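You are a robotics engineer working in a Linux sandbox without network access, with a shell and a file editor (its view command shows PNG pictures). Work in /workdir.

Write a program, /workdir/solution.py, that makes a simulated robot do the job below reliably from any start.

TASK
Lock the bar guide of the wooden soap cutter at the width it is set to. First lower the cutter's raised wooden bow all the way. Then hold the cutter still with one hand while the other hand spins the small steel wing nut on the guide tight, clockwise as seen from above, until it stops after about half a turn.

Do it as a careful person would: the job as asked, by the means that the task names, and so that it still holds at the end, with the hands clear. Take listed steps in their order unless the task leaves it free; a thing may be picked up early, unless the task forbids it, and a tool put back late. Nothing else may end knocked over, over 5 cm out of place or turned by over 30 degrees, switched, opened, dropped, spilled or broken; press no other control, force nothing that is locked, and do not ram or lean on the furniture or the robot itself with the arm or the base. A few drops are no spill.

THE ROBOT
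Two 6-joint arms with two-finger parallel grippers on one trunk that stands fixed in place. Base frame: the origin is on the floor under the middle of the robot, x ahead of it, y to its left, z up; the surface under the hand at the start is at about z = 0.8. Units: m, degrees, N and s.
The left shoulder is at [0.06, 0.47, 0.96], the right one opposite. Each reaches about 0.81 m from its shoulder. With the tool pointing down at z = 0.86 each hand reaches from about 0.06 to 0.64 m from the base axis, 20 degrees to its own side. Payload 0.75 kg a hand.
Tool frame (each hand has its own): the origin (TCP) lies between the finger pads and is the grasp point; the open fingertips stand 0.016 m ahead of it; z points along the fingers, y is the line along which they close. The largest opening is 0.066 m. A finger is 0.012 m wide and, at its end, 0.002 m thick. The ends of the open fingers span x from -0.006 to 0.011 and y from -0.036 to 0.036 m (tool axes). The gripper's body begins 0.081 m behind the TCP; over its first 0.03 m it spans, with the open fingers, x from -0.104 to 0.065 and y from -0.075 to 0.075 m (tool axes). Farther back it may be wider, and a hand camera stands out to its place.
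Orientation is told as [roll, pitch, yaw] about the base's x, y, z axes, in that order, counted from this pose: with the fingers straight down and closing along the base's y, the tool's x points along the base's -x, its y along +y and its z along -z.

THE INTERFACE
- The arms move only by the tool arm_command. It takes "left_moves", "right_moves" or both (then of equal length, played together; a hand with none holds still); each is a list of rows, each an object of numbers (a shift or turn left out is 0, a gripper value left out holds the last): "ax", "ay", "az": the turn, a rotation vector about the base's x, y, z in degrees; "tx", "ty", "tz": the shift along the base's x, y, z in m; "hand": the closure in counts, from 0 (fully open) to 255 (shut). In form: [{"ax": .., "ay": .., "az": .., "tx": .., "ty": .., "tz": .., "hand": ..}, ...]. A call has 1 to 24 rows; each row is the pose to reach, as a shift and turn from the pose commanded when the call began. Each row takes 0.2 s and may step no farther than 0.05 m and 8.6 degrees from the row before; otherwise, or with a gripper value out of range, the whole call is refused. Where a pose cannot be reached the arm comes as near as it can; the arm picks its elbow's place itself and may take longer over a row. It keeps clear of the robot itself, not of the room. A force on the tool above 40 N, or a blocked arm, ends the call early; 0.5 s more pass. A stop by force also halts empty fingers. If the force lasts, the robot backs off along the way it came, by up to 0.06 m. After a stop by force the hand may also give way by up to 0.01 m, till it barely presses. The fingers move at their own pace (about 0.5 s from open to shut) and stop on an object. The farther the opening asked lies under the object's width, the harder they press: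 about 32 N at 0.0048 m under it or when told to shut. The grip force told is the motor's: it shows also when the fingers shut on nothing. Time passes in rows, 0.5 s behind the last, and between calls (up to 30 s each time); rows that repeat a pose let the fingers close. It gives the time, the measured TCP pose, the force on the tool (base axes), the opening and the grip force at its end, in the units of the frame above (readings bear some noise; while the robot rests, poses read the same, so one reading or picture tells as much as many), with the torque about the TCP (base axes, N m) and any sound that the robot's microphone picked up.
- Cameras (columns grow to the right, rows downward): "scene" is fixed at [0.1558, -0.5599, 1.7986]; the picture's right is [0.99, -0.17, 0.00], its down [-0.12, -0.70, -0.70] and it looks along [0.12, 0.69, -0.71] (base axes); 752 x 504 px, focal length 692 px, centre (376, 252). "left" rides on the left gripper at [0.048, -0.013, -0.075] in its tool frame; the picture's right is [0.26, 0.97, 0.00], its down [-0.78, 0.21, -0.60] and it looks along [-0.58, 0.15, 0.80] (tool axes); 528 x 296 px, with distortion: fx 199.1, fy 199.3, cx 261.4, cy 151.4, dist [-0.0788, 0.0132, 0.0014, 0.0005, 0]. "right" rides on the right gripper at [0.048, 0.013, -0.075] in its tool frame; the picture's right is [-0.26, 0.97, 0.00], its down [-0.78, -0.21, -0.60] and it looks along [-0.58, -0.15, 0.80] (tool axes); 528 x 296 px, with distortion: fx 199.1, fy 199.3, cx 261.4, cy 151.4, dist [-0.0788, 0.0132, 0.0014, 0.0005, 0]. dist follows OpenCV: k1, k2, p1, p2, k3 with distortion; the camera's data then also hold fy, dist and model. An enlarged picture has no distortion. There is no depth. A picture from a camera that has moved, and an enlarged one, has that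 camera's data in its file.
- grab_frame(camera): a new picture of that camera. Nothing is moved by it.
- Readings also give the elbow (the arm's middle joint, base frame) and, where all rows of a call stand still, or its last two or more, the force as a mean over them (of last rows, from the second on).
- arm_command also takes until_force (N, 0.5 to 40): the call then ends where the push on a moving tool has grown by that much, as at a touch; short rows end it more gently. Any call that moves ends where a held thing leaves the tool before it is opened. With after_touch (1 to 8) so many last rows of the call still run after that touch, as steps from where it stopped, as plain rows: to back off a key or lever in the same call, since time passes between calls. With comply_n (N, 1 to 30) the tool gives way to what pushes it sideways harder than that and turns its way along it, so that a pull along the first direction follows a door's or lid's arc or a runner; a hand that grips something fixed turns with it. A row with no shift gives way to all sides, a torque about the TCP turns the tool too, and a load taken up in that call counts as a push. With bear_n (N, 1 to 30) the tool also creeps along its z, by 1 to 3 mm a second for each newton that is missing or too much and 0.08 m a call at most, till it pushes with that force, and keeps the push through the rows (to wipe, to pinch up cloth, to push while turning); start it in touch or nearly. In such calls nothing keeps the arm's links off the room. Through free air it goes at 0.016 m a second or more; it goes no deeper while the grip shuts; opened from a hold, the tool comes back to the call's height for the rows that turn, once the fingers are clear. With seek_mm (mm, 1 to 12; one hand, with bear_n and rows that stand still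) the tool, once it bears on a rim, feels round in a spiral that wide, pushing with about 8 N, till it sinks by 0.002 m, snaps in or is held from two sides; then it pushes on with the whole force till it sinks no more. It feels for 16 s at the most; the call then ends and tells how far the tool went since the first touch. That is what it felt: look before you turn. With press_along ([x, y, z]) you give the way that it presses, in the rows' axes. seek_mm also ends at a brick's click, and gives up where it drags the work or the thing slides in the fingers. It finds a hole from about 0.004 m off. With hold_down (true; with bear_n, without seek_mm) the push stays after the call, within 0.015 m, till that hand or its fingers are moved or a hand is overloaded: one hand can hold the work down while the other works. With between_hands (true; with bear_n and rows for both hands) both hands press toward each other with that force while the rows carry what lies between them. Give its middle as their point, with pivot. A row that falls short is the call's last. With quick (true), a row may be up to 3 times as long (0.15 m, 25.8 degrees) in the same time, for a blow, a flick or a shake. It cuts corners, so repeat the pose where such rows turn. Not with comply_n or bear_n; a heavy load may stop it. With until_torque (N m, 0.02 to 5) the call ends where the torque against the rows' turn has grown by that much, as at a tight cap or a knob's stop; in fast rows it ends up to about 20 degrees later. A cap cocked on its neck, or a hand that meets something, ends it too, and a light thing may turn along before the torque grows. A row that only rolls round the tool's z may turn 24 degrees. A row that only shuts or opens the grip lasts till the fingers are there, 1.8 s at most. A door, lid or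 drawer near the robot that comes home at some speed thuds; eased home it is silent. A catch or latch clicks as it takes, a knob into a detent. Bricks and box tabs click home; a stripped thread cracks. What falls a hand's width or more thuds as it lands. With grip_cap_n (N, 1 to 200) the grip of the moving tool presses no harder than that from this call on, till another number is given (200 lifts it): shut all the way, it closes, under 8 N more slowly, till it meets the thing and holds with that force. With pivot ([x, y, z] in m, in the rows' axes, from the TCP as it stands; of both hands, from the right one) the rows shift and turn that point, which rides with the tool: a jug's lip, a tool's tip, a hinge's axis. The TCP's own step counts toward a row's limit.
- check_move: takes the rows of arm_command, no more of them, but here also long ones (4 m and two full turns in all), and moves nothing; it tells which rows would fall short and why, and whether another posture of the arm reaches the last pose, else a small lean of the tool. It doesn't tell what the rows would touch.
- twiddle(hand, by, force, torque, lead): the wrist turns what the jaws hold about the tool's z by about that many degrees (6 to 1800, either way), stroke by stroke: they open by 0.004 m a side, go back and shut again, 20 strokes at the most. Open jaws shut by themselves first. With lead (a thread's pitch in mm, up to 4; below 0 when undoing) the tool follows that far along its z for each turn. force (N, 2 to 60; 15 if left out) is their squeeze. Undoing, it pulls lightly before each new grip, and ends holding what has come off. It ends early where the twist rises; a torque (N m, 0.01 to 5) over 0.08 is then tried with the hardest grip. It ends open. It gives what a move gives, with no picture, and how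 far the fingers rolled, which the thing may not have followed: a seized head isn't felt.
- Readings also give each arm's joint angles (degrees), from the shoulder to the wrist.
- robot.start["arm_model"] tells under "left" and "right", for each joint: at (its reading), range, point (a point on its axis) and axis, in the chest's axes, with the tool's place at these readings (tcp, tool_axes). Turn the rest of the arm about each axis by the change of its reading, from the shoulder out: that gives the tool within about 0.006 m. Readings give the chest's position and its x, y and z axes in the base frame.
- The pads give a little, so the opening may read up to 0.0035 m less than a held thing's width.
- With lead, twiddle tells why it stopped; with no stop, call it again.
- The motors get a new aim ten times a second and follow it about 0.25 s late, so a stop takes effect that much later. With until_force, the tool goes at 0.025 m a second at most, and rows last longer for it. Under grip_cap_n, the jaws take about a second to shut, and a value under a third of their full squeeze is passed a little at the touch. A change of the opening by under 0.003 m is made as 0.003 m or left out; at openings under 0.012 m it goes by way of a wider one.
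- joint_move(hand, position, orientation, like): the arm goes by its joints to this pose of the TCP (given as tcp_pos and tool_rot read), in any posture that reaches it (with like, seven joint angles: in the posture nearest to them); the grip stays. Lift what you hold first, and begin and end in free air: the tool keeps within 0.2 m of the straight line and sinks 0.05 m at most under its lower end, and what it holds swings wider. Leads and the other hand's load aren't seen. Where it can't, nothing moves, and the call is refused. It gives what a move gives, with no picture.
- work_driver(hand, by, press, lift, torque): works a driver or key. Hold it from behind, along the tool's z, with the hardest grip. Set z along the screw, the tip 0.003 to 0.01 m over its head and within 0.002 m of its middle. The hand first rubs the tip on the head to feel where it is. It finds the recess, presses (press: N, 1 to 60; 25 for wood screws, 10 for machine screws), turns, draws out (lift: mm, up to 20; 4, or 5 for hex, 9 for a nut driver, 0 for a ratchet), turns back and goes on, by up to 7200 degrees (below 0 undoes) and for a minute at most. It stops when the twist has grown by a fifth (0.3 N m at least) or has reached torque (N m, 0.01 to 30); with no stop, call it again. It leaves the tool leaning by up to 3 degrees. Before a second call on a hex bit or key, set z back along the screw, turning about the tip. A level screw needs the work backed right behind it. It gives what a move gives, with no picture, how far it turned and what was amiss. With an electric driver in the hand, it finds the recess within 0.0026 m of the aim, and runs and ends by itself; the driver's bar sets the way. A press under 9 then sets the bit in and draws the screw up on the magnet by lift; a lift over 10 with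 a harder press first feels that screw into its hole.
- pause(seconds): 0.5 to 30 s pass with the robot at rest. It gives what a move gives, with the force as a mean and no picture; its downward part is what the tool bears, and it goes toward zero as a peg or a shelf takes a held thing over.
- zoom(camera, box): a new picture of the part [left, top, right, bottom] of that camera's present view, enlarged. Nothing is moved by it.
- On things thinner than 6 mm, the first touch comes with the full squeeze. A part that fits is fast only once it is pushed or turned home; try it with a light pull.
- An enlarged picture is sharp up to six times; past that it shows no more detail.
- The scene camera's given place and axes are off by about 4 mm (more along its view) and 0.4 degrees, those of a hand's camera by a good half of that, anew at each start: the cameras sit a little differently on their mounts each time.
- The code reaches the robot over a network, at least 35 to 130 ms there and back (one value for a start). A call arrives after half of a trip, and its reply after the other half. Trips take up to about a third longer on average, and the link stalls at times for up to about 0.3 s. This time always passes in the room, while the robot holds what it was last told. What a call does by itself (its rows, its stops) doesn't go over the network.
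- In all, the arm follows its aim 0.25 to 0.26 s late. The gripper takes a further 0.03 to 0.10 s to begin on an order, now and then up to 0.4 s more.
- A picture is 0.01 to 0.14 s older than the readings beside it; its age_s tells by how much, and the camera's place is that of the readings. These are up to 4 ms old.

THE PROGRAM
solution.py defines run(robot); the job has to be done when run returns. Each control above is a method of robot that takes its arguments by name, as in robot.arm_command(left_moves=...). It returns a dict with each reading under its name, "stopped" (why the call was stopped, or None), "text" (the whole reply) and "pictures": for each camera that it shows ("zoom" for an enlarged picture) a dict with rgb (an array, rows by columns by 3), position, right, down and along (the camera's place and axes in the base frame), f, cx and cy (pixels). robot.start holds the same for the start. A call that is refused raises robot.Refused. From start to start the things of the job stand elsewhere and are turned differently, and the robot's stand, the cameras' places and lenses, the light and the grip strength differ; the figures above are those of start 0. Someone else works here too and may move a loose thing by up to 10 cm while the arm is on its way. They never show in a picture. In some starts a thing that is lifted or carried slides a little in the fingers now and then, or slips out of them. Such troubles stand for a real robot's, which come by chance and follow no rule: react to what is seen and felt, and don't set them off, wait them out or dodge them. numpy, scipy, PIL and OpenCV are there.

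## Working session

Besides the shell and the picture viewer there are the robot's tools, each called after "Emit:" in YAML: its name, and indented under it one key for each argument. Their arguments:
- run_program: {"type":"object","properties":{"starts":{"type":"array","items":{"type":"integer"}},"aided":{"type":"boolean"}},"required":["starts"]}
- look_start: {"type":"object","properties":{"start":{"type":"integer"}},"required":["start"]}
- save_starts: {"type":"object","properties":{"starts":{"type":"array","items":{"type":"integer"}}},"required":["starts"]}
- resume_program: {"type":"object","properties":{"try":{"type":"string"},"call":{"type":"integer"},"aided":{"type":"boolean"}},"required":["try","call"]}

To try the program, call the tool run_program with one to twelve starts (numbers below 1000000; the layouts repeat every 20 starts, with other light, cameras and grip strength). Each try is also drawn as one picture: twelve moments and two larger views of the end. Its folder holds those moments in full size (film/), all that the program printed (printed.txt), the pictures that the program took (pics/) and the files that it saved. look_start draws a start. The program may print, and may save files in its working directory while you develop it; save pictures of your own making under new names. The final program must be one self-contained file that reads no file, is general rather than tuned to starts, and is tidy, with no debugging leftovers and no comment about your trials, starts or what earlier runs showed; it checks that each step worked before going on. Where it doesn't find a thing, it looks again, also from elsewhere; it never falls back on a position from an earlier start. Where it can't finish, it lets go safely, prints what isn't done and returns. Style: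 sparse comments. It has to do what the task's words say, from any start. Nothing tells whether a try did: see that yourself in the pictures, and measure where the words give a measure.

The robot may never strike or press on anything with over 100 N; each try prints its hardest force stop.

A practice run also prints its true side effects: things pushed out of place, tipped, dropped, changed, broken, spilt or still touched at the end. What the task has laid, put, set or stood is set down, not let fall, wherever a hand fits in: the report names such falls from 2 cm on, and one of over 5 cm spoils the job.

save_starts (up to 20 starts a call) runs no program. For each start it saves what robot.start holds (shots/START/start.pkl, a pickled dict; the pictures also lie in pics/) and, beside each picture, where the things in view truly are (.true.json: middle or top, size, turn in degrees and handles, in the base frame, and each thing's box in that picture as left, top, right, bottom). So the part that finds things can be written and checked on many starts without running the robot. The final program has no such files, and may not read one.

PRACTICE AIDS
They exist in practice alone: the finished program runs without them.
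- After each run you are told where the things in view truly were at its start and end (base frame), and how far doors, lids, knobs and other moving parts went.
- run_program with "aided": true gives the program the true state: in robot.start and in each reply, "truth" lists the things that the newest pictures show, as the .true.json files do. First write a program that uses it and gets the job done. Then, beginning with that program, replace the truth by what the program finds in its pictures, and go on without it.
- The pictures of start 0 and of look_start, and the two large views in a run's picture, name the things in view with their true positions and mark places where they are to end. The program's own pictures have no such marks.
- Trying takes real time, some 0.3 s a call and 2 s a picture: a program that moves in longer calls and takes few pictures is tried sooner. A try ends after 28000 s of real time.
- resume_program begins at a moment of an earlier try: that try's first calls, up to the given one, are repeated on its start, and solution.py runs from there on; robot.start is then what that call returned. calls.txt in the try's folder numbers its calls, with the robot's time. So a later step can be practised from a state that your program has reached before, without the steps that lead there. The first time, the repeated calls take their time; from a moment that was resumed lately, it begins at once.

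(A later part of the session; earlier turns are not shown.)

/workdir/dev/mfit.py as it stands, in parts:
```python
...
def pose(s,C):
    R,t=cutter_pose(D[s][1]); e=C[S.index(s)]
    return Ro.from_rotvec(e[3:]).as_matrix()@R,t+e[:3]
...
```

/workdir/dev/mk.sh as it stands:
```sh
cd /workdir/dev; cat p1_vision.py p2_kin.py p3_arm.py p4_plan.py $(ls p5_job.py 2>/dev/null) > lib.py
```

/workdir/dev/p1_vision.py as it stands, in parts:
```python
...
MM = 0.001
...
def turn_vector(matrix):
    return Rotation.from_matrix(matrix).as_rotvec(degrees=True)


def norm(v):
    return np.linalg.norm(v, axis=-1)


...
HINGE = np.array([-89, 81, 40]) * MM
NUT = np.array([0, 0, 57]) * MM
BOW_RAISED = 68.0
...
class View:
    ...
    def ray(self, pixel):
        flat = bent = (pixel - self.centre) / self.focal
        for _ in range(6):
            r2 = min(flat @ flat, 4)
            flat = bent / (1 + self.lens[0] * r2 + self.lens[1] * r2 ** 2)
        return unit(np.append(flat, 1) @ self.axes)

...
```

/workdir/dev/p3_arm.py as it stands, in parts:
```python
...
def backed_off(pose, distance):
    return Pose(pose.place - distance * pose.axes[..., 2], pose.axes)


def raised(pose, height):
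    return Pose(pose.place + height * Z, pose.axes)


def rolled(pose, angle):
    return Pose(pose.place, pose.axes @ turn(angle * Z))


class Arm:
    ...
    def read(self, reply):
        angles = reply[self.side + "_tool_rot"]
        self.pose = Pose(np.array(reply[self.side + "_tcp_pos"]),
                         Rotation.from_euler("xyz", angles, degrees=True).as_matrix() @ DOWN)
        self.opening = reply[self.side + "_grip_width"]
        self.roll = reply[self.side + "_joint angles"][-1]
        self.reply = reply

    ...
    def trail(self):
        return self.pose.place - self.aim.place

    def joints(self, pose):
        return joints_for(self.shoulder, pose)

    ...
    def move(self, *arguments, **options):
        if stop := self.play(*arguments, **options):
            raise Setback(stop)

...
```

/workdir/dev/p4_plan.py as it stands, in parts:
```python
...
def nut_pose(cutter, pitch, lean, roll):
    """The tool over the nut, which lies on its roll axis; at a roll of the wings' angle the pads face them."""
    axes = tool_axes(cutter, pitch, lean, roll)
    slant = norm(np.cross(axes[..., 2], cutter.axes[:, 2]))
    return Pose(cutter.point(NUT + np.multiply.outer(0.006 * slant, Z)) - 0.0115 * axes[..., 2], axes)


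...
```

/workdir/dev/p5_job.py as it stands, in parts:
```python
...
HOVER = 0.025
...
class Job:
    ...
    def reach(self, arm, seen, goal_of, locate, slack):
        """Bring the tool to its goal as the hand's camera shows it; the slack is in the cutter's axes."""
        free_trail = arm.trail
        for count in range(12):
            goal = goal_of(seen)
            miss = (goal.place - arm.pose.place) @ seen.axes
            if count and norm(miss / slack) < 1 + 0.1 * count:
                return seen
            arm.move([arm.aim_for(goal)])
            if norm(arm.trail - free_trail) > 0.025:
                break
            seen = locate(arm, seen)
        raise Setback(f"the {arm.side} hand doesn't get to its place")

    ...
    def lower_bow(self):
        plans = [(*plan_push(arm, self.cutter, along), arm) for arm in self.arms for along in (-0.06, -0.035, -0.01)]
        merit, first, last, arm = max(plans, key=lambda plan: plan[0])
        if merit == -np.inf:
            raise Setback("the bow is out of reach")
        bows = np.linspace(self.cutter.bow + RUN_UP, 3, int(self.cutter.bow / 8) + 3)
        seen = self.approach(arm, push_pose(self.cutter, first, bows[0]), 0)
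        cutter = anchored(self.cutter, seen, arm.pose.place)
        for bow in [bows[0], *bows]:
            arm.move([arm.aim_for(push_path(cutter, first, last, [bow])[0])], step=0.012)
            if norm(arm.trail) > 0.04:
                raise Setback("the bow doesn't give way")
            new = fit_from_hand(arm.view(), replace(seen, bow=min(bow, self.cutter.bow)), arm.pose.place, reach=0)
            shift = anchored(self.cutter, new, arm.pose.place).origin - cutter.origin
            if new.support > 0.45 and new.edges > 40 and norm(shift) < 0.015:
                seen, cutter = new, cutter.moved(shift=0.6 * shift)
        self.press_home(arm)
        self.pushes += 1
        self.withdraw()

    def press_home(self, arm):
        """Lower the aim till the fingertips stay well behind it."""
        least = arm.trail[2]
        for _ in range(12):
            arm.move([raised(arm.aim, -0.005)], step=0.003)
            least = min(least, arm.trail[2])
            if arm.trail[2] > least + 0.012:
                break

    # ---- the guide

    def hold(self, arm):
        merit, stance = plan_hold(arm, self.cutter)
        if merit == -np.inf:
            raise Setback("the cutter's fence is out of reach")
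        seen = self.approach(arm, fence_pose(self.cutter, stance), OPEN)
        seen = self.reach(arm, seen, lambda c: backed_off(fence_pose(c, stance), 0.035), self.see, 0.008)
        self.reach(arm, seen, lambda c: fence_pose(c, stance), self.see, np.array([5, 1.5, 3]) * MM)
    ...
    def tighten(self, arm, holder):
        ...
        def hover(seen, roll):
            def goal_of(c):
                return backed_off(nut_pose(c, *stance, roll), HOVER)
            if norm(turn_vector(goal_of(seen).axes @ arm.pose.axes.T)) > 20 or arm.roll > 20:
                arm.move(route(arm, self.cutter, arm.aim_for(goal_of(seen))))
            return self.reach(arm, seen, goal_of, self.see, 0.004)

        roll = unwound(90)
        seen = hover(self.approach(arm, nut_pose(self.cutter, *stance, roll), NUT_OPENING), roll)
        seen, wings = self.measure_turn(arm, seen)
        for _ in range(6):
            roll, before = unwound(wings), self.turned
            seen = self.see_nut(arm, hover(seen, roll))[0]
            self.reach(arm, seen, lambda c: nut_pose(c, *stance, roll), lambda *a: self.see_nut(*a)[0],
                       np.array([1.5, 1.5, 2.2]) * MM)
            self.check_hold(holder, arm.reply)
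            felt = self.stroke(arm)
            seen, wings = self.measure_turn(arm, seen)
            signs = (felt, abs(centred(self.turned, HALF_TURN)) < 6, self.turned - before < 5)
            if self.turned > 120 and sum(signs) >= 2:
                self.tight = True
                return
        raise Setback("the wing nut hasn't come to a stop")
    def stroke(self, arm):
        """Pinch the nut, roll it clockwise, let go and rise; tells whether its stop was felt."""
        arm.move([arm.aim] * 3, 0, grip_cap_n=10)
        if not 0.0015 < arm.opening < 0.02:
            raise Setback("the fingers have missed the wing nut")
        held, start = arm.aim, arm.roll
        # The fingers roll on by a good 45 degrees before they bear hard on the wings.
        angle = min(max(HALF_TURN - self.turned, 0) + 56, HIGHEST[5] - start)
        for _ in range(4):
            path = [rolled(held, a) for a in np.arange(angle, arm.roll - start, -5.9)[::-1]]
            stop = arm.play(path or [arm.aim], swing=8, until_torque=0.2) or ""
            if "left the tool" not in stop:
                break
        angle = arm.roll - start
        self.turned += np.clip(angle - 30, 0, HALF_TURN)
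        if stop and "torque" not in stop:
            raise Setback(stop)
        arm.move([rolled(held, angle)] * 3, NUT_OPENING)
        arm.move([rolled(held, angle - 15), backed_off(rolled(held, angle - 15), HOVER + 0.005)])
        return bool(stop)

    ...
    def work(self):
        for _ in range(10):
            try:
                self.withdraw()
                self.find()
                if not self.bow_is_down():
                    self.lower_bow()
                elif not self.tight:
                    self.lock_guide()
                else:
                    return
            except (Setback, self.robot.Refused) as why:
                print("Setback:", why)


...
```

```bash
cd /workdir/runs; cut -c1-210 013_start7/printed.txt | head -90
```

```text
mount left [0.5 1.8 0. ]
mount right [ 1.8  1.  -2.5]
L park/find t 2.2 p [ 283.5  416.4 1153.1] tr [ 3.5 -3.6  3.1] f [10.8 -3.   6.8] w 66.0 q3 94 q7 13 | bow 68.0 nut 180.0 c [0.366, 0.127] -86.0  
R park/find t 5.4 p [ 284.5 -418.1 1154.8] tr [4.5 1.9 4.8] f [10.   2.   8.4] w 66.0 q3 93 q7 12 | bow 68.0 nut 180.0 c [0.366, 0.127] -86.0  
  [0] look o [390.3 -35.7 800.7] rot [ -0.1  -0.3 -85.9] bow 67.8 s 0.73 n 372 nb 139
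plan push left -0.06 64.9 [  10.  -60. -150.] [ -10.  -40. -150.]
plan push left -0.035 58.7 [   0.  -60. -120.] [ -10.  -50. -150.]
plan push right -0.06 36.0 [50. 70. 60.] [-10.  60.  60.]
L approach/lower_bow t 17.6 p [ 543.5  114.4 1013.4] tr [ -1.9   2.6 -10. ] f [-16.4   7.2  -1.1] w 0.0 q3 75 q7 111 | bow 68.0 nut 180.0 c [0.366, 0.127] -86.0  
  [1] look o [390.3 -35.8 800.8] rot [ -0.1  -0.3 -85.8] bow 67.8 s 0.71 n 350 nb 142
  [2] see o [382.9 -22.8 786.9] rot [  2.    1.2 -86.6] bow 67.3 s 0.53 n 54 nb 42
L lower_bow t 22.1 p [547.1  63.2 986.8] tr [ -2.5   3.7 -10.1] f [-16.2   9.5   0.6] w 0.0 q3 70 q7 112 | bow 68.0 nut 180.0 c [0.366, 0.127] -86.0  
  [3] lower_bow o [384.3 -23.6 788.5] rot [  2.    0.6 -86.7] bow 67.8 s 0.43 n 32 nb 24
L lower_bow t 23.0 p [548.4  60.7 987.5] tr [-1.8  2.4 -9.5] f [-17.6   9.5   0.4] w 0.0 q3 69 q7 113 | bow 68.0 nut 180.0 c [0.366, 0.127] -86.0  
  [4] lower_bow o [385.3 -23.6 788.5] rot [  2.2   0.8 -86.3] bow 67.8 s 0.46 n 32 nb 23
L lower_bow t 24.2 p [535.1  61.5 980.6] tr [  6.4   3.3 -26.6] f [21.4 -9.1 -0.9] w 0.0 q3 73 q7 111 | bow 64.8 nut 180.0 c [0.365, 0.127] -86.0  
  [5] lower_bow o [380.9 -24.9 791.5] rot [  0.7   0.8 -86.6] bow 67.9 s 0.27 n 17 nb 9
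L lower_bow t 25.8 p [ 501.7   55.9 1005.7] tr [  3.8   0.2 -28. ] f [18.7 -9.2 -0.7] w 0.0 q3 79 q7 114 | bow 56.9 nut 180.0 c [0.365, 0.127] -86.0  
  [6] lower_bow o [379.2 -25.2 784.9] rot [  1.8  -0.6 -88.4] bow 62.6 s 0.42 n 17 nb 12
L lower_bow t 27.0 p [ 480.7   56.6 1015.6] tr [  4.5  -0.5 -26.7] f [ 18.2 -10.4  -2. ] w 0.0 q3 82 q7 120 | bow 52.9 nut 180.0 c [0.365, 0.127] -86.0  
  [7] lower_bow o [387.4 -25.2 773.1] rot [  3.9  -0.9 -87.6] bow 55.4 s 0.75 n 39 nb 37
L lower_bow t 28.4 p [ 455.9   55.7 1020.1] tr [  5.6  -0.4 -24.6] f [ 16.7 -10.2  -2.3] w 0.0 q3 85 q7 125 | bow 47.1 nut 180.0 c [0.365, 0.127] -86.0  
  [8] lower_bow o [383.4 -25.  787.6] rot [  0.6   0.5 -87.8] bow 48.4 s 0.63 n 53 nb 42
L lower_bow t 29.8 p [ 429.9   55.1 1020.1] tr [  4.3  -0.8 -19.7] f [ 16.8 -10.3   0.8] w 0.0 q3 88 q7 130 | bow 39.7 nut 180.0 c [0.365, 0.127] -86.0  
  [9] lower_bow o [384.5 -26.2 787.1] rot [  0.4   0.6 -87.9] bow 40.7 s 0.68 n 63 nb 44
L lower_bow t 31.1 p [ 407.5   54.6 1011. ] tr [  4.2  -0.3 -18.9] f [15.5 -9.4 -0.4] w 0.0 q3 92 q7 134 | bow 30.0 nut 180.0 c [0.365, 0.127] -86.0  
  [10] lower_bow o [385.3 -27.5 785.8] rot [  2.4   0.5 -86.4] bow 28.9 s 0.73 n 133 nb 45
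L lower_bow t 32.5 p [ 379.1   49.3 1002.4] tr [  3.3  -0.9 -19.6] f [ 14.8 -11.3   0. ] w 0.0 q3 95 q7 138 | bow 21.8 nut 180.0 c [0.365, 0.127] -86.0  
  [11] lower_bow o [385.8 -25.4 791.7] rot [  2.5  -0.  -86.9] bow 22.9 s 0.70 n 104 nb 34
L lower_bow t 33.9 p [354.5  48.6 996.9] tr [  2.7  -1.8 -17.9] f [ 13.6 -10.9   1.7] w 0.0 q3 98 q7 142 | bow 15.9 nut 180.0 c [0.365, 0.127] -86.0  
  [12] lower_bow o [385.4 -26.1 792.9] rot [  2.5   0.1 -86.9] bow 16.3 s 0.75 n 107 nb 31
L lower_bow t 35.2 p [333.   49.2 984.2] tr [  2.9  -0.8 -16.5] f [ 12.4 -11.4  -0.4] w 0.0 q3 100 q7 145 | bow 8.9 nut 180.0 c [0.365, 0.127] -86.0  
  [13] lower_bow o [384.8 -27.  793.4] rot [  2.4   0.1 -87.1] bow 9.2 s 0.80 n 91 nb 31
L lower_bow t 36.6 p [311.6  47.4 967.1] tr [  1.6  -0.5 -15.7] f [ 8.2 -9.3 -1.5] w 0.0 q3 103 q7 147 | bow 1.8 nut 180.0 c [0.365, 0.127] -86.0  
  [14] lower_bow o [384.3 -27.5 794.3] rot [  2.6   0.2 -87.1] bow 1.4 s 0.85 n 99 nb 26
L press_home/lower_bow t 37.7 p [309.8  48.  965.5] tr [ -0.2   0.1 -12.3] f [ 8.7 -8.9  2.2] w 0.0 q3 104 q7 146 | bow 1.2 nut 180.0 c [0.365, 0.127] -86.0  
L press_home/lower_bow t 38.7 p [309.7  47.8 964.2] tr [-0.3 -0.1 -8.6] f [ 6.  -5.4  2.9] w 0.0 q3 104 q7 146 | bow 0.7 nut 180.0 c [0.365, 0.127] -86.0  
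L press_home/lower_bow t 39.7 p [310.   47.9 963. ] tr [-0.   0.  -4.8] f [ 4.5 -4.   5.2] w 0.0 q3 104 q7 145 | bow 0.2 nut 180.0 c [0.365, 0.127] -86.0  
L press_home/lower_bow t 40.7 p [309.9  47.2 962.6] tr [-0.1 -0.7 -0.2] f [ 4.8 -3.5  7.9] w 0.0 q3 105 q7 144 | bow -0.0 nut 180.0 c [0.365, 0.127] -86.0  
L withdraw/lower_bow t 41.9 p [309.8  47.1 962.5] tr [-0.2 -0.8 -0.3] f [ 4.5 -3.5  7.8] w 0.0 q3 105 q7 144 | bow -0.0 nut 180.0 c [0.365, 0.127] -86.0  
L withdraw/lower_bow t 43.5 p [ 309.8   48.2 1008.3] tr [ -0.2   0.3 -24.5] f [-0.4 -1.5 -9.3] w 0.0 q3 98 q7 155 | bow -0.0 nut 180.0 c [0.365, 0.127] -86.0  
L park/withdraw t 48.9 p [ 284.   418.8 1140.7] tr [ 4.  -1.2 -9.3] f [ 3.2 -2.4 -7.2] w 66.0 q3 96 q7 13 | bow -0.0 nut 180.0 c [0.365, 0.127] -86.0  
  [15] look o [390.5 -36.  801.4] rot [ -0.2  -0.3 -85.8] bow -0.2 s 0.70 n 346 nb 108
plan hold (np.float64(30.200000000000003), array([ -0.1,   0. , -10. ,   0. ]))
L approach/hold t 55.4 p [420.  300.4 962.5] tr [-0.6  2.9 -0.2] f [ 2.1 -0.2  5.5] w 66.0 q3 100 q7 -68 | bow -0.0 nut 180.0 c [0.365, 0.127] -86.0  
  [16] look o [390.7 -36.2 802. ] rot [ -0.2  -0.4 -85.8] bow -0.2 s 0.71 n 355 nb 113
  [17] see o [380.  -22.3 789. ] rot [  2.6   0.8 -87.2] bow 0.3 s 0.85 n 240 nb 94
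L reach/hold t 59.2 p [415.5 298.1 940.6] tr [-0.9  1.5 -0.5] f [1.4 0.7 6.4] w 66.0 q3 104 q7 -68 | bow -0.0 nut 180.0 c [0.365, 0.127] -86.0  
  [18] see o [379.1 -23.4 789.4] rot [  2.6   0.6 -87.4] bow 0.5 s 0.84 n 238 nb 87
   reached [-0.6  0.1 -0.3]
L reach/hold t 60.6 p [416.7 294.1 906.6] tr [-0.8  1.8  0.5] f [2.4 0.2 6.3] w 66.0 q3 107 q7 -68 | bow -0.0 nut 180.0 c [0.365, 0.127] -86.0  
  [19] see o [377.6 -24.6 789.7] rot [  2.1   0.7 -87.5] bow 0.3 s 0.74 n 176 nb 51
   reached [ 1.1 -0.4 -2.2]
L hold/lock_guide t 63.8 p [416.2 293.8 904.5] tr [-1.3  1.5 -1.6] f [-1.6  1.3  5.9] w 15.8 q3 107 q7 -68 | bow -0.0 nut 180.0 c [0.365, 0.127] -86.0  
plan nut (np.float64(19.164797003745974), array([3., 8.]))
R approach/tighten t 69.8 p [385.8 -49.4 922.3] tr [-1.5 -3.9 -7.8] f [-11.5 -14.1  -1.5] w 24.5 q3 67 q7 -134 | bow -0.0 nut 180.0 c [0.365, 0.127] -86.0  
  [20] look o [390.8 -36.7 803.1] rot [ -0.4  -0.3 -85.8] bow -0.4 s 0.71 n 300 nb 95
  [21] see o [382.2 -30.1 802.9] rot [ -0.2   2.4 -86.5] bow -0.1 s 0.67 n 118 nb 22
R reach/hover t 73.8 p [386.4 -34.9 903. ] tr [ 1.5 -1.3 -1.5] f [4.8 3.4 6.9] w 24.5 q3 69 q7 -134 | bow -0.0 nut 180.0 c [0.365, 0.127] -86.0  
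  [22] see o [383.  -30.1 802.3] rot [  0.1   2.6 -86.6] bow -0.3 s 0.71 n 103 nb 25
R reach/hover t 74.8 p [382.4 -36.7 895.1] tr [-0.3  0.1 -2.4] f [3.5 5.5 6.5] w 24.5 q3 70 q7 -135 | bow -0.0 nut 180.0 c [0.365, 0.127] -86.0  
  [23] see o [383.3 -30.3 801.7] rot [  0.2   2.8 -86.5] bow -0.8 s 0.69 n 95 nb 19
   reached [2.  2.1 0.5]
  [24] see o [383.3 -30.3 801.7] rot [  0.3   2.8 -86.6] bow -0.8 s 0.65 n 90 nb 17
  [25] NUT shift [-0.8 -0.4  0.5] wings 72.0 q 0.63 err 1.5
   TURNED 0.0
R reach/hover t 77.3 p [382.8 -37.7 893.8] tr [-1.4  0.1 -4.7] f [0.4 1.9 3.1] w 24.5 q3 70 q7 -117 | bow -0.0 nut 180.0 c [0.365, 0.127] -86.0  
  [26] see o [383.1 -29.3 801.9] rot [ -0.7   2.8 -86.5] bow -0.1 s 0.81 n 132 nb 33
   reached [-1.   2.5  2. ]
  [27] NUT shift [ 0.7 -0.5  1.2] wings 69.0 q 0.67 err -1.5
R reach/tighten t 79.4 p [383.8 -37.7 868.9] tr [-2.6 -4.3 -8.1] f [-11.9 -16.6   0.7] w 24.5 q3 70 q7 -116 | bow -0.0 nut 180.0 c [0.365, 0.127] -86.0  
  [28] NUT shift [ 0.3  0.5 -0.5] wings 72.0 q 0.70 err 1.5
R reach/tighten t 81.1 p [387.5 -32.6 871.9] tr [-0.6 -3.4 -7.9] f [-13.5 -18.   -1.3] w 24.5 q3 69 q7 -116 | bow -0.0 nut 180.0 c [0.365, 0.127] -86.0  
  [29] NUT shift [-0.2 -0.3  0.3] wings 70.5 q 0.69 err 0.0
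R reach/tighten t 82.8 p [386.8 -31.6 872. ] tr [ 1.  -1.7 -8. ] f [2.9 2.2 2.5] w 24.5 q3 69 q7 -116 | bow -0.0 nut 180.0 c [0.365, 0.127] -86.0  
  [30] NUT shift [ 0.2  0.1 -0.2] wings 72.0 q 0.68 err 1.5
R reach/tighten t 84.4 p [384.9 -33.2 868.2] tr [  0.6  -1.3 -11.6] f [ 8.3 10.4  3.6] w 24.5 q3 70 q7 -117 | bow -0.0 nut 180.0 c [0.365, 0.127] -86.0  
  [31] NUT shift [-0.2  0.3 -0. ] wings 72.0 q 0.69 err 1.5
R reach/tighten t 86.0 p [384.3 -34.1 867.5] tr [ -0.7  -2.1 -15.9] f [ 1.4  1.7 -2.1] w 24.5 q3 70 q7 -117 | bow -0.0 nut 180.0 c [0.365, 0.127] -86.0  
  [32] NUT shift [-0.1 -0.1  0.1] wings 72.0 q 0.72 err 1.5
R reach/tighten t 87.8 p [383.8 -34.7 867.4] tr [ -2.4  -3.5 -20.4] f [ 2.6  2.9 -3.7] w 24.5 q3 70 q7 -117 | bow -0.0 nut 180.0 c [0.365, 0.127] -86.0  
  [33] NUT shift [ 0.2  0.1 -0.2] wings 72.0 q 0.70 err 1.5
R reach/tighten t 89.5 p [384.1 -34.5 867.8] tr [ -3.9  -4.5 -24.2] f [ 0.8  0.2 -3.3] w 24.5 q3 70 q7 -117 | bow -0.0 nut 180.0 c [0.365, 0.127] -86.0  
  [34] NUT shift [ 0.1 -0.2  0.1] wings 72.0 q 0.69 err 1.5
R reach/tighten t 91.2 p [384.2 -33.3 869.3] tr [ -5.1  -4.1 -26.7] f [-6.1 -4.6 -7.5] w 24.5 q3 69 q7 -117 | bow -0.0 nut 180.0 c [0.365, 0.127] -86.0  
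  [35] NUT shift [-0.3  0.2  0. ] wings 67.5 q 0.70 err -3.0
   reached [0.1 1.3 2.5]
R stroke/tighten t 94.2 p [385.3 -33.5 871.1] tr [ -4.   -4.3 -24.9] f [2.7 4.8 0.1] w 10.2 q3 69 q7 -117 | bow -0.0 nut 180.0 c [0.366, 0.127] -86.0  
R stroke/tighten t 105.0 p [386.9 -35.2 872.7] tr [0. 0. 0.] f [2.7 2.6 1.4] w 11.4 q3 69 q7 94 | bow -0.0 nut -0.0 c [0.365, 0.127] -86.0 stopped in row 14 (right hand): the torque grew by the amount asked; t 
R stroke/tighten t 106.4 p [388.  -32.3 879.1] tr [ -1.3  -3.1 -16.9] f [ 0.  -0.8 -6.7] w 24.2 q3 69 q7 94 | bow -0.0 nut 0.0 c [0.366, 0.127] -86.0  
```

```bash
cd /workdir/runs; grep -n "plan nut\|Setback" 013_start13/printed.txt | head; n=$(grep -n "plan nut" 013_start13/printed.txt | head -1 | cut -d: -f1); sed -n "$n,+50p" 013_start13/printed.txt | cut -c1-230
```

```text
58:plan nut (np.float64(19.6), array([0., 8.]))
94:Setback: the left hand doesn't get to its place
121:plan nut (np.float64(19.6), array([0., 8.]))
199:Setback: the left hand doesn't get to its place
228:plan nut (np.float64(19.6), array([0., 8.]))
364:Setback: the wing nut hasn't come to a stop
393:plan nut (np.float64(19.6), array([0., 8.]))
518:Setback: the wing nut hasn't come to a stop
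539:plan nut (np.float64(19.6), array([0., 8.]))
610:Setback: the wing nut is not to be seen
plan nut (np.float64(19.6), array([0., 8.]))
L approach/tighten t 55.9 p [387.3 282.7 930.7] tr [0.5 4.2 0.3] f [ 1.9 -0.1  6.4] w 24.4 q3 107 q7 12 | bow -0.0 nut 180.0 c [0.358, 0.121] 80.0  
  [21] look o [385.6 267.  802.1] rot [-0.5  0.5 79.8] bow 0.1 s 0.88 n 325 nb 110
  [22] see o [381.4 269.5 801. ] rot [-3.6  0.6 79. ] bow 0.6 s 0.90 n 70 nb 10
L reach/hover t 58.8 p [379.2 277.9 894.4] tr [0.1 2.9 0.1] f [1.8 0.2 6.5] w 24.4 q3 114 q7 8 | bow -0.0 nut 180.0 c [0.358, 0.121] 80.0  
  [23] see o [381.  271.7 800.4] rot [-3.7 -0.3 79.4] bow 0.2 s 0.88 n 64 nb 4
   reached [ 2.6  1.7 -0.2]
  [24] see o [380.8 271.9 801.1] rot [-3.8 -0.3 79.4] bow 0.2 s 0.89 n 63 nb 3
  [25] NUT shift [-0.8 -0.9  0.6] wings 70.5 q 0.67 err 0.0
   TURNED 0.0
L reach/hover t 61.2 p [378.6 278.9 890.5] tr [ 0.4  1.7 -4.7] f [ 4.6 -2.5  4.3] w 24.4 q3 115 q7 -10 | bow -0.0 nut 180.0 c [0.358, 0.121] 80.0  
  [26] see o [380.8 271.7 800.6] rot [-3.4  0.3 79. ] bow 0.4 s 0.91 n 67 nb 1
   reached [ 1.9 -0.1  3.9]
  [27] NUT shift [-0.9  0.4  1.1] wings 70.5 q 0.62 err 0.0
L reach/tighten t 63.3 p [378.1 274.9 876.3] tr [0.1 1.  0.8] f [2.5 0.3 6.4] w 24.4 q3 116 q7 -12 | bow -0.0 nut 180.0 c [0.358, 0.121] 80.0  
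  [28] NUT shift [ 0.3  0.3 -0.3] wings 70.5 q 0.71 err 0.0
L reach/tighten t 64.9 p [376.8 275.5 868.4] tr [-1.3  0.5 -1.3] f [-2.1  0.3  5.3] w 24.4 q3 116 q7 -12 | bow -0.0 nut 180.0 c [0.358, 0.121] 80.0  
  [29] NUT shift [ 0.2  0.1 -0.1] wings 70.5 q 0.68 err 0.0
L reach/tighten t 66.5 p [377.7 275.4 868.1] tr [-1.7 -0.2 -3.6] f [ 1.1 -2.   3.3] w 24.4 q3 116 q7 -12 | bow -0.0 nut 180.0 c [0.358, 0.121] 80.0  
  [30] NUT shift [ 0.3 -0.1  0. ] wings 70.5 q 0.71 err 0.0
   reached [ 1.  -0.5  2.3]
L stroke/tighten t 69.3 p [378.5 276.5 867.7] tr [-0.9  0.9 -4. ] f [-3.7  3.3  0.3] w 10.5 q3 116 q7 -12 | bow -0.0 nut 180.0 c [0.358, 0.121] 80.0  
L stroke/tighten t 77.6 p [376.6 277.1 867.3] tr [-2.8  1.5 -4.4] f [-3.8  3.6  2.4] w 10.7 q3 116 q7 -175 | bow -0.0 nut 26.1 c [0.358, 0.121] 80.0  
L stroke/tighten t 78.9 p [375.5 276.1 867. ] tr [-3.9  0.5 -4.7] f [-0.6  1.6  1.1] w 23.9 q3 116 q7 -175 | bow -0.0 nut 26.0 c [0.358, 0.121] 80.0  
L stroke/tighten t 80.7 p [372.4 280.  886.3] tr [ -6.6  -1.3 -14.9] f [ 0.4 -0.3 -9.5] w 23.7 q3 114 q7 -160 | bow -0.0 nut 29.8 c [0.358, 0.121] 80.0  
  [31] see o [379.2 272.  803. ] rot [-4.1 -0.5 79.4] bow 0.0 s 0.87 n 100 nb 5
  [32] NUT shift [-0.9  0.4 -0.6] wings 100.5 q 0.71 err 0.2
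   TURNED -30.0
L hover/tighten t 83.7 p [373.  278.  889.7] tr [ -8.8  -3.8 -21.1] f [ 6.4 -1.9 -5.9] w 23.7 q3 114 q7 -175 | bow -0.0 nut 29.8 c [0.358, 0.121] 80.0  
L reach/hover t 84.4 p [372.6 277.4 889.9] tr [-11.3  -6.9 -27.2] f [ 7.1 -1.7 -4.2] w 23.7 q3 114 q7 -175 | bow -0.0 nut 29.8 c [0.358, 0.121] 80.0  
  [33] see o [379.2 271.5 801.9] rot [-3.5 -0.2 79.1] bow -0.0 s 0.91 n 63 nb 6
L reach/hover t 85.4 p [372.5 276.2 890.1] tr [-15.3 -11.  -32.7] f [ 9.5 -3.1 -2.8] w 23.7 q3 114 q7 -176 | bow -0.0 nut 29.8 c [0.358, 0.121] 80.0  
  [34] see o [378.9 271.4 801.9] rot [-3.6 -0.1 79.1] bow -0.2 s 0.91 n 62 nb 7
L reach/hover t 86.3 p [371.7 275.3 890.4] tr [-19.9 -16.2 -37.9] f [ 7.1 -2.6 -3.8] w 23.7 q3 114 q7 -175 | bow -0.0 nut 29.8 c [0.358, 0.121] 80.0  
  [35] see o [378.7 271.3 801.9] rot [-3.6 -0.1 79. ] bow -0.1 s 0.92 n 60 nb 8
L reach/hover t 87.3 p [371.3 274.7 890.4] tr [-24.7 -21.8 -43.1] f [ 5.1 -1.7 -4.6] w 23.7 q3 114 q7 -175 | bow -0.0 nut 29.8 c [0.358, 0.121] 80.0  
Setback: the left hand doesn't get to its place
L withdraw t 88.5 p [371.4 274.6 890.7] tr [-24.6 -21.9 -42.8] f [ 5.4 -1.7 -3.6] w 23.7 q3 114 q7 -176 | bow -0.0 nut 29.8 c [0.358, 0.121] 80.0  
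L withdraw t 90.0 p [372.2 274.5 959. ] tr [-23.8 -22.  -44.5] f [ 1.8  0.4 -8.9] w 23.7 q3 107 q7 -174 | bow -0.0 nut 29.8 c [0.358, 0.121] 80.0  
L park/withdraw t 91.3 p [369.1 280.5 969.8] tr [  89.1 -139.5 -180.2] f [ 2.6  0.2 -8.2] w 65.9 q3 107 q7 -175 | bow -0.0 nut 29.8 c [0.358, 0.121] 80.0  
R withdraw t 96.0 p [263.7 -10.2 904.7] tr [-2.  -1.  -6.2] f [-0.2  2.5  2.7] w 65.5 q3 90 q7 -20 | bow -0.0 nut 29.8 c [0.358, 0.121] 80.0  
R withdraw t 97.6 p [262.9 -12.2 954.8] tr [ -2.8  -3.  -26.1] f [-0.7  0.  -7.6] w 65.5 q3 84 q7 -20 | bow -0.0 nut 29.8 c [0.358, 0.121] 80.0  
R park/withdraw t 101.8 p [ 285.7 -418.6 1146.2] tr [ 5.7  1.4 -3.8] f [9.9 3.5 7.6] w 65.5 q3 95 q7 12 | bow -0.0 nut 29.8 c [0.358, 0.121] 80.0  
  [36] look o [386.3 266.9 802.1] rot [-0.9  0.3 79.8] bow -0.2 s 0.89 n 343 nb 116
plan hold (np.float64(30.1), array([ -0.1,   0. , -15. ,   0. ]))
R approach/hold t 107.6 p [273.9 -53.9 963.6] tr [ 1.5 -3.3 -4.3] f [-1.4 -4.1  2.5] w 65.5 q3 90 q7 -20 | bow -0.0 nut 29.8 c [0.358, 0.121] 80.0  
  [37] look o [386.1 267.  801.9] rot [-0.9  0.3 79.8] bow -0.1 s 0.87 n 335 nb 110
  [38] see o [364.3 292.1 810.9] rot [-2.5 -3.  83.2] bow 0.4 s 0.80 n 362 nb 117
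R reach/hold t 110.5 p [261.8 -26.3 944.2] tr [-0.1 -1.9 -2. ] f [1.2 0.  4.5] w 65.5 q3 90 q7 -20 | bow -0.0 nut 29.8 c [0.358, 0.121] 80.0  
  [39] see o [365.3 301.1 809.1] rot [-3.4 -4.6 83.7] bow 0.8 s 0.65 n 332 nb 65
R reach/hold t 111.5 p [263.7 -19.5 935.2] tr [ 0.3 -1.1 -2.3] f [1.5 2.5 4.9] w 65.5 q3 90 q7 -19 | bow -0.0 nut 29.8 c [0.358, 0.121] 80.0  
```

```bash
cd /workdir/dev; python - <<'EOF'
s=open('p1_vision.py').read()
s=s.replace("NUT = np.array([0, 0, 57]) * MM","NUT = np.array([0, 0, 58.5]) * MM")
open('p1_vision.py','w').write(s)
s=open('p4_plan.py').read()
s=s.replace("0.006 * slant","0.004 * slant")
open('p4_plan.py','w').write(s)
s=open('p3_arm.py').read()
s=s.replace('''        self.roll = reply[self.side + "_joint angles"][-1]
''','''        self.force = reply[self.side + "_wrist_force"]
        self.roll = self.joints(self.pose)[5]
''')
open('p3_arm.py','w').write(s)
s=open('p5_job.py').read()
s=s.replace("if count and norm(miss / slack) < 1 + 0.1 * count:","if count and np.abs(miss / slack).max() < 0.9 + 0.1 * count:")
s=s.replace("norm(arm.trail - free_trail) > 0.025","norm(arm.trail - free_trail) > 0.035")
s=s.replace("norm(arm.trail) > 0.04","norm(arm.trail) > 0.06").replace("new.edges > 40","new.edges > 50")
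a=s.index("    def press_home"); b=s.index("    # ---- the guide")
s=s[:a]+'''    def press_home(self, arm):
        """Lower the aim till the push clearly exceeds the joints' friction."""
        start = arm.trail[2]
        for _ in range(14):
            arm.move([raised(arm.aim, -0.005)], step=0.003)
            if arm.force[2] > 14 or arm.trail[2] > start + 0.035:
                break

'''+s[b:]
s=s.replace("if norm(turn_vector(goal_of(seen).axes @ arm.pose.axes.T)) > 20 or arm.roll > 20:","if abs(arm.joints(goal_of(seen))[5] - arm.roll) > 30:")
s=s.replace("np.array([1.5, 1.5, 2.2]) * MM","np.array([1.7, 1.7, 3]) * MM")
s=s.replace("arm.move([rolled(held, angle - 15), backed_off(rolled(held, angle - 15), HOVER + 0.005)])","arm.move([backed_off(arm.aim, HOVER + 0.015)])")
s=s.replace("for _ in range(10):\n            try:","for _ in range(6):\n            try:")
open('p5_job.py','w').write(s)
EOF
sh mk.sh; cat > sm.sh <<'EOF'
# short account of a run
grep -h "Setback\|TURNED\|reached\|stroke/\|plan nut\|Not done\|The bow is\|Error\|Traceback" $1/printed.txt | cut -c1-${2:-200}
EOF
```

```text
(no output)
```

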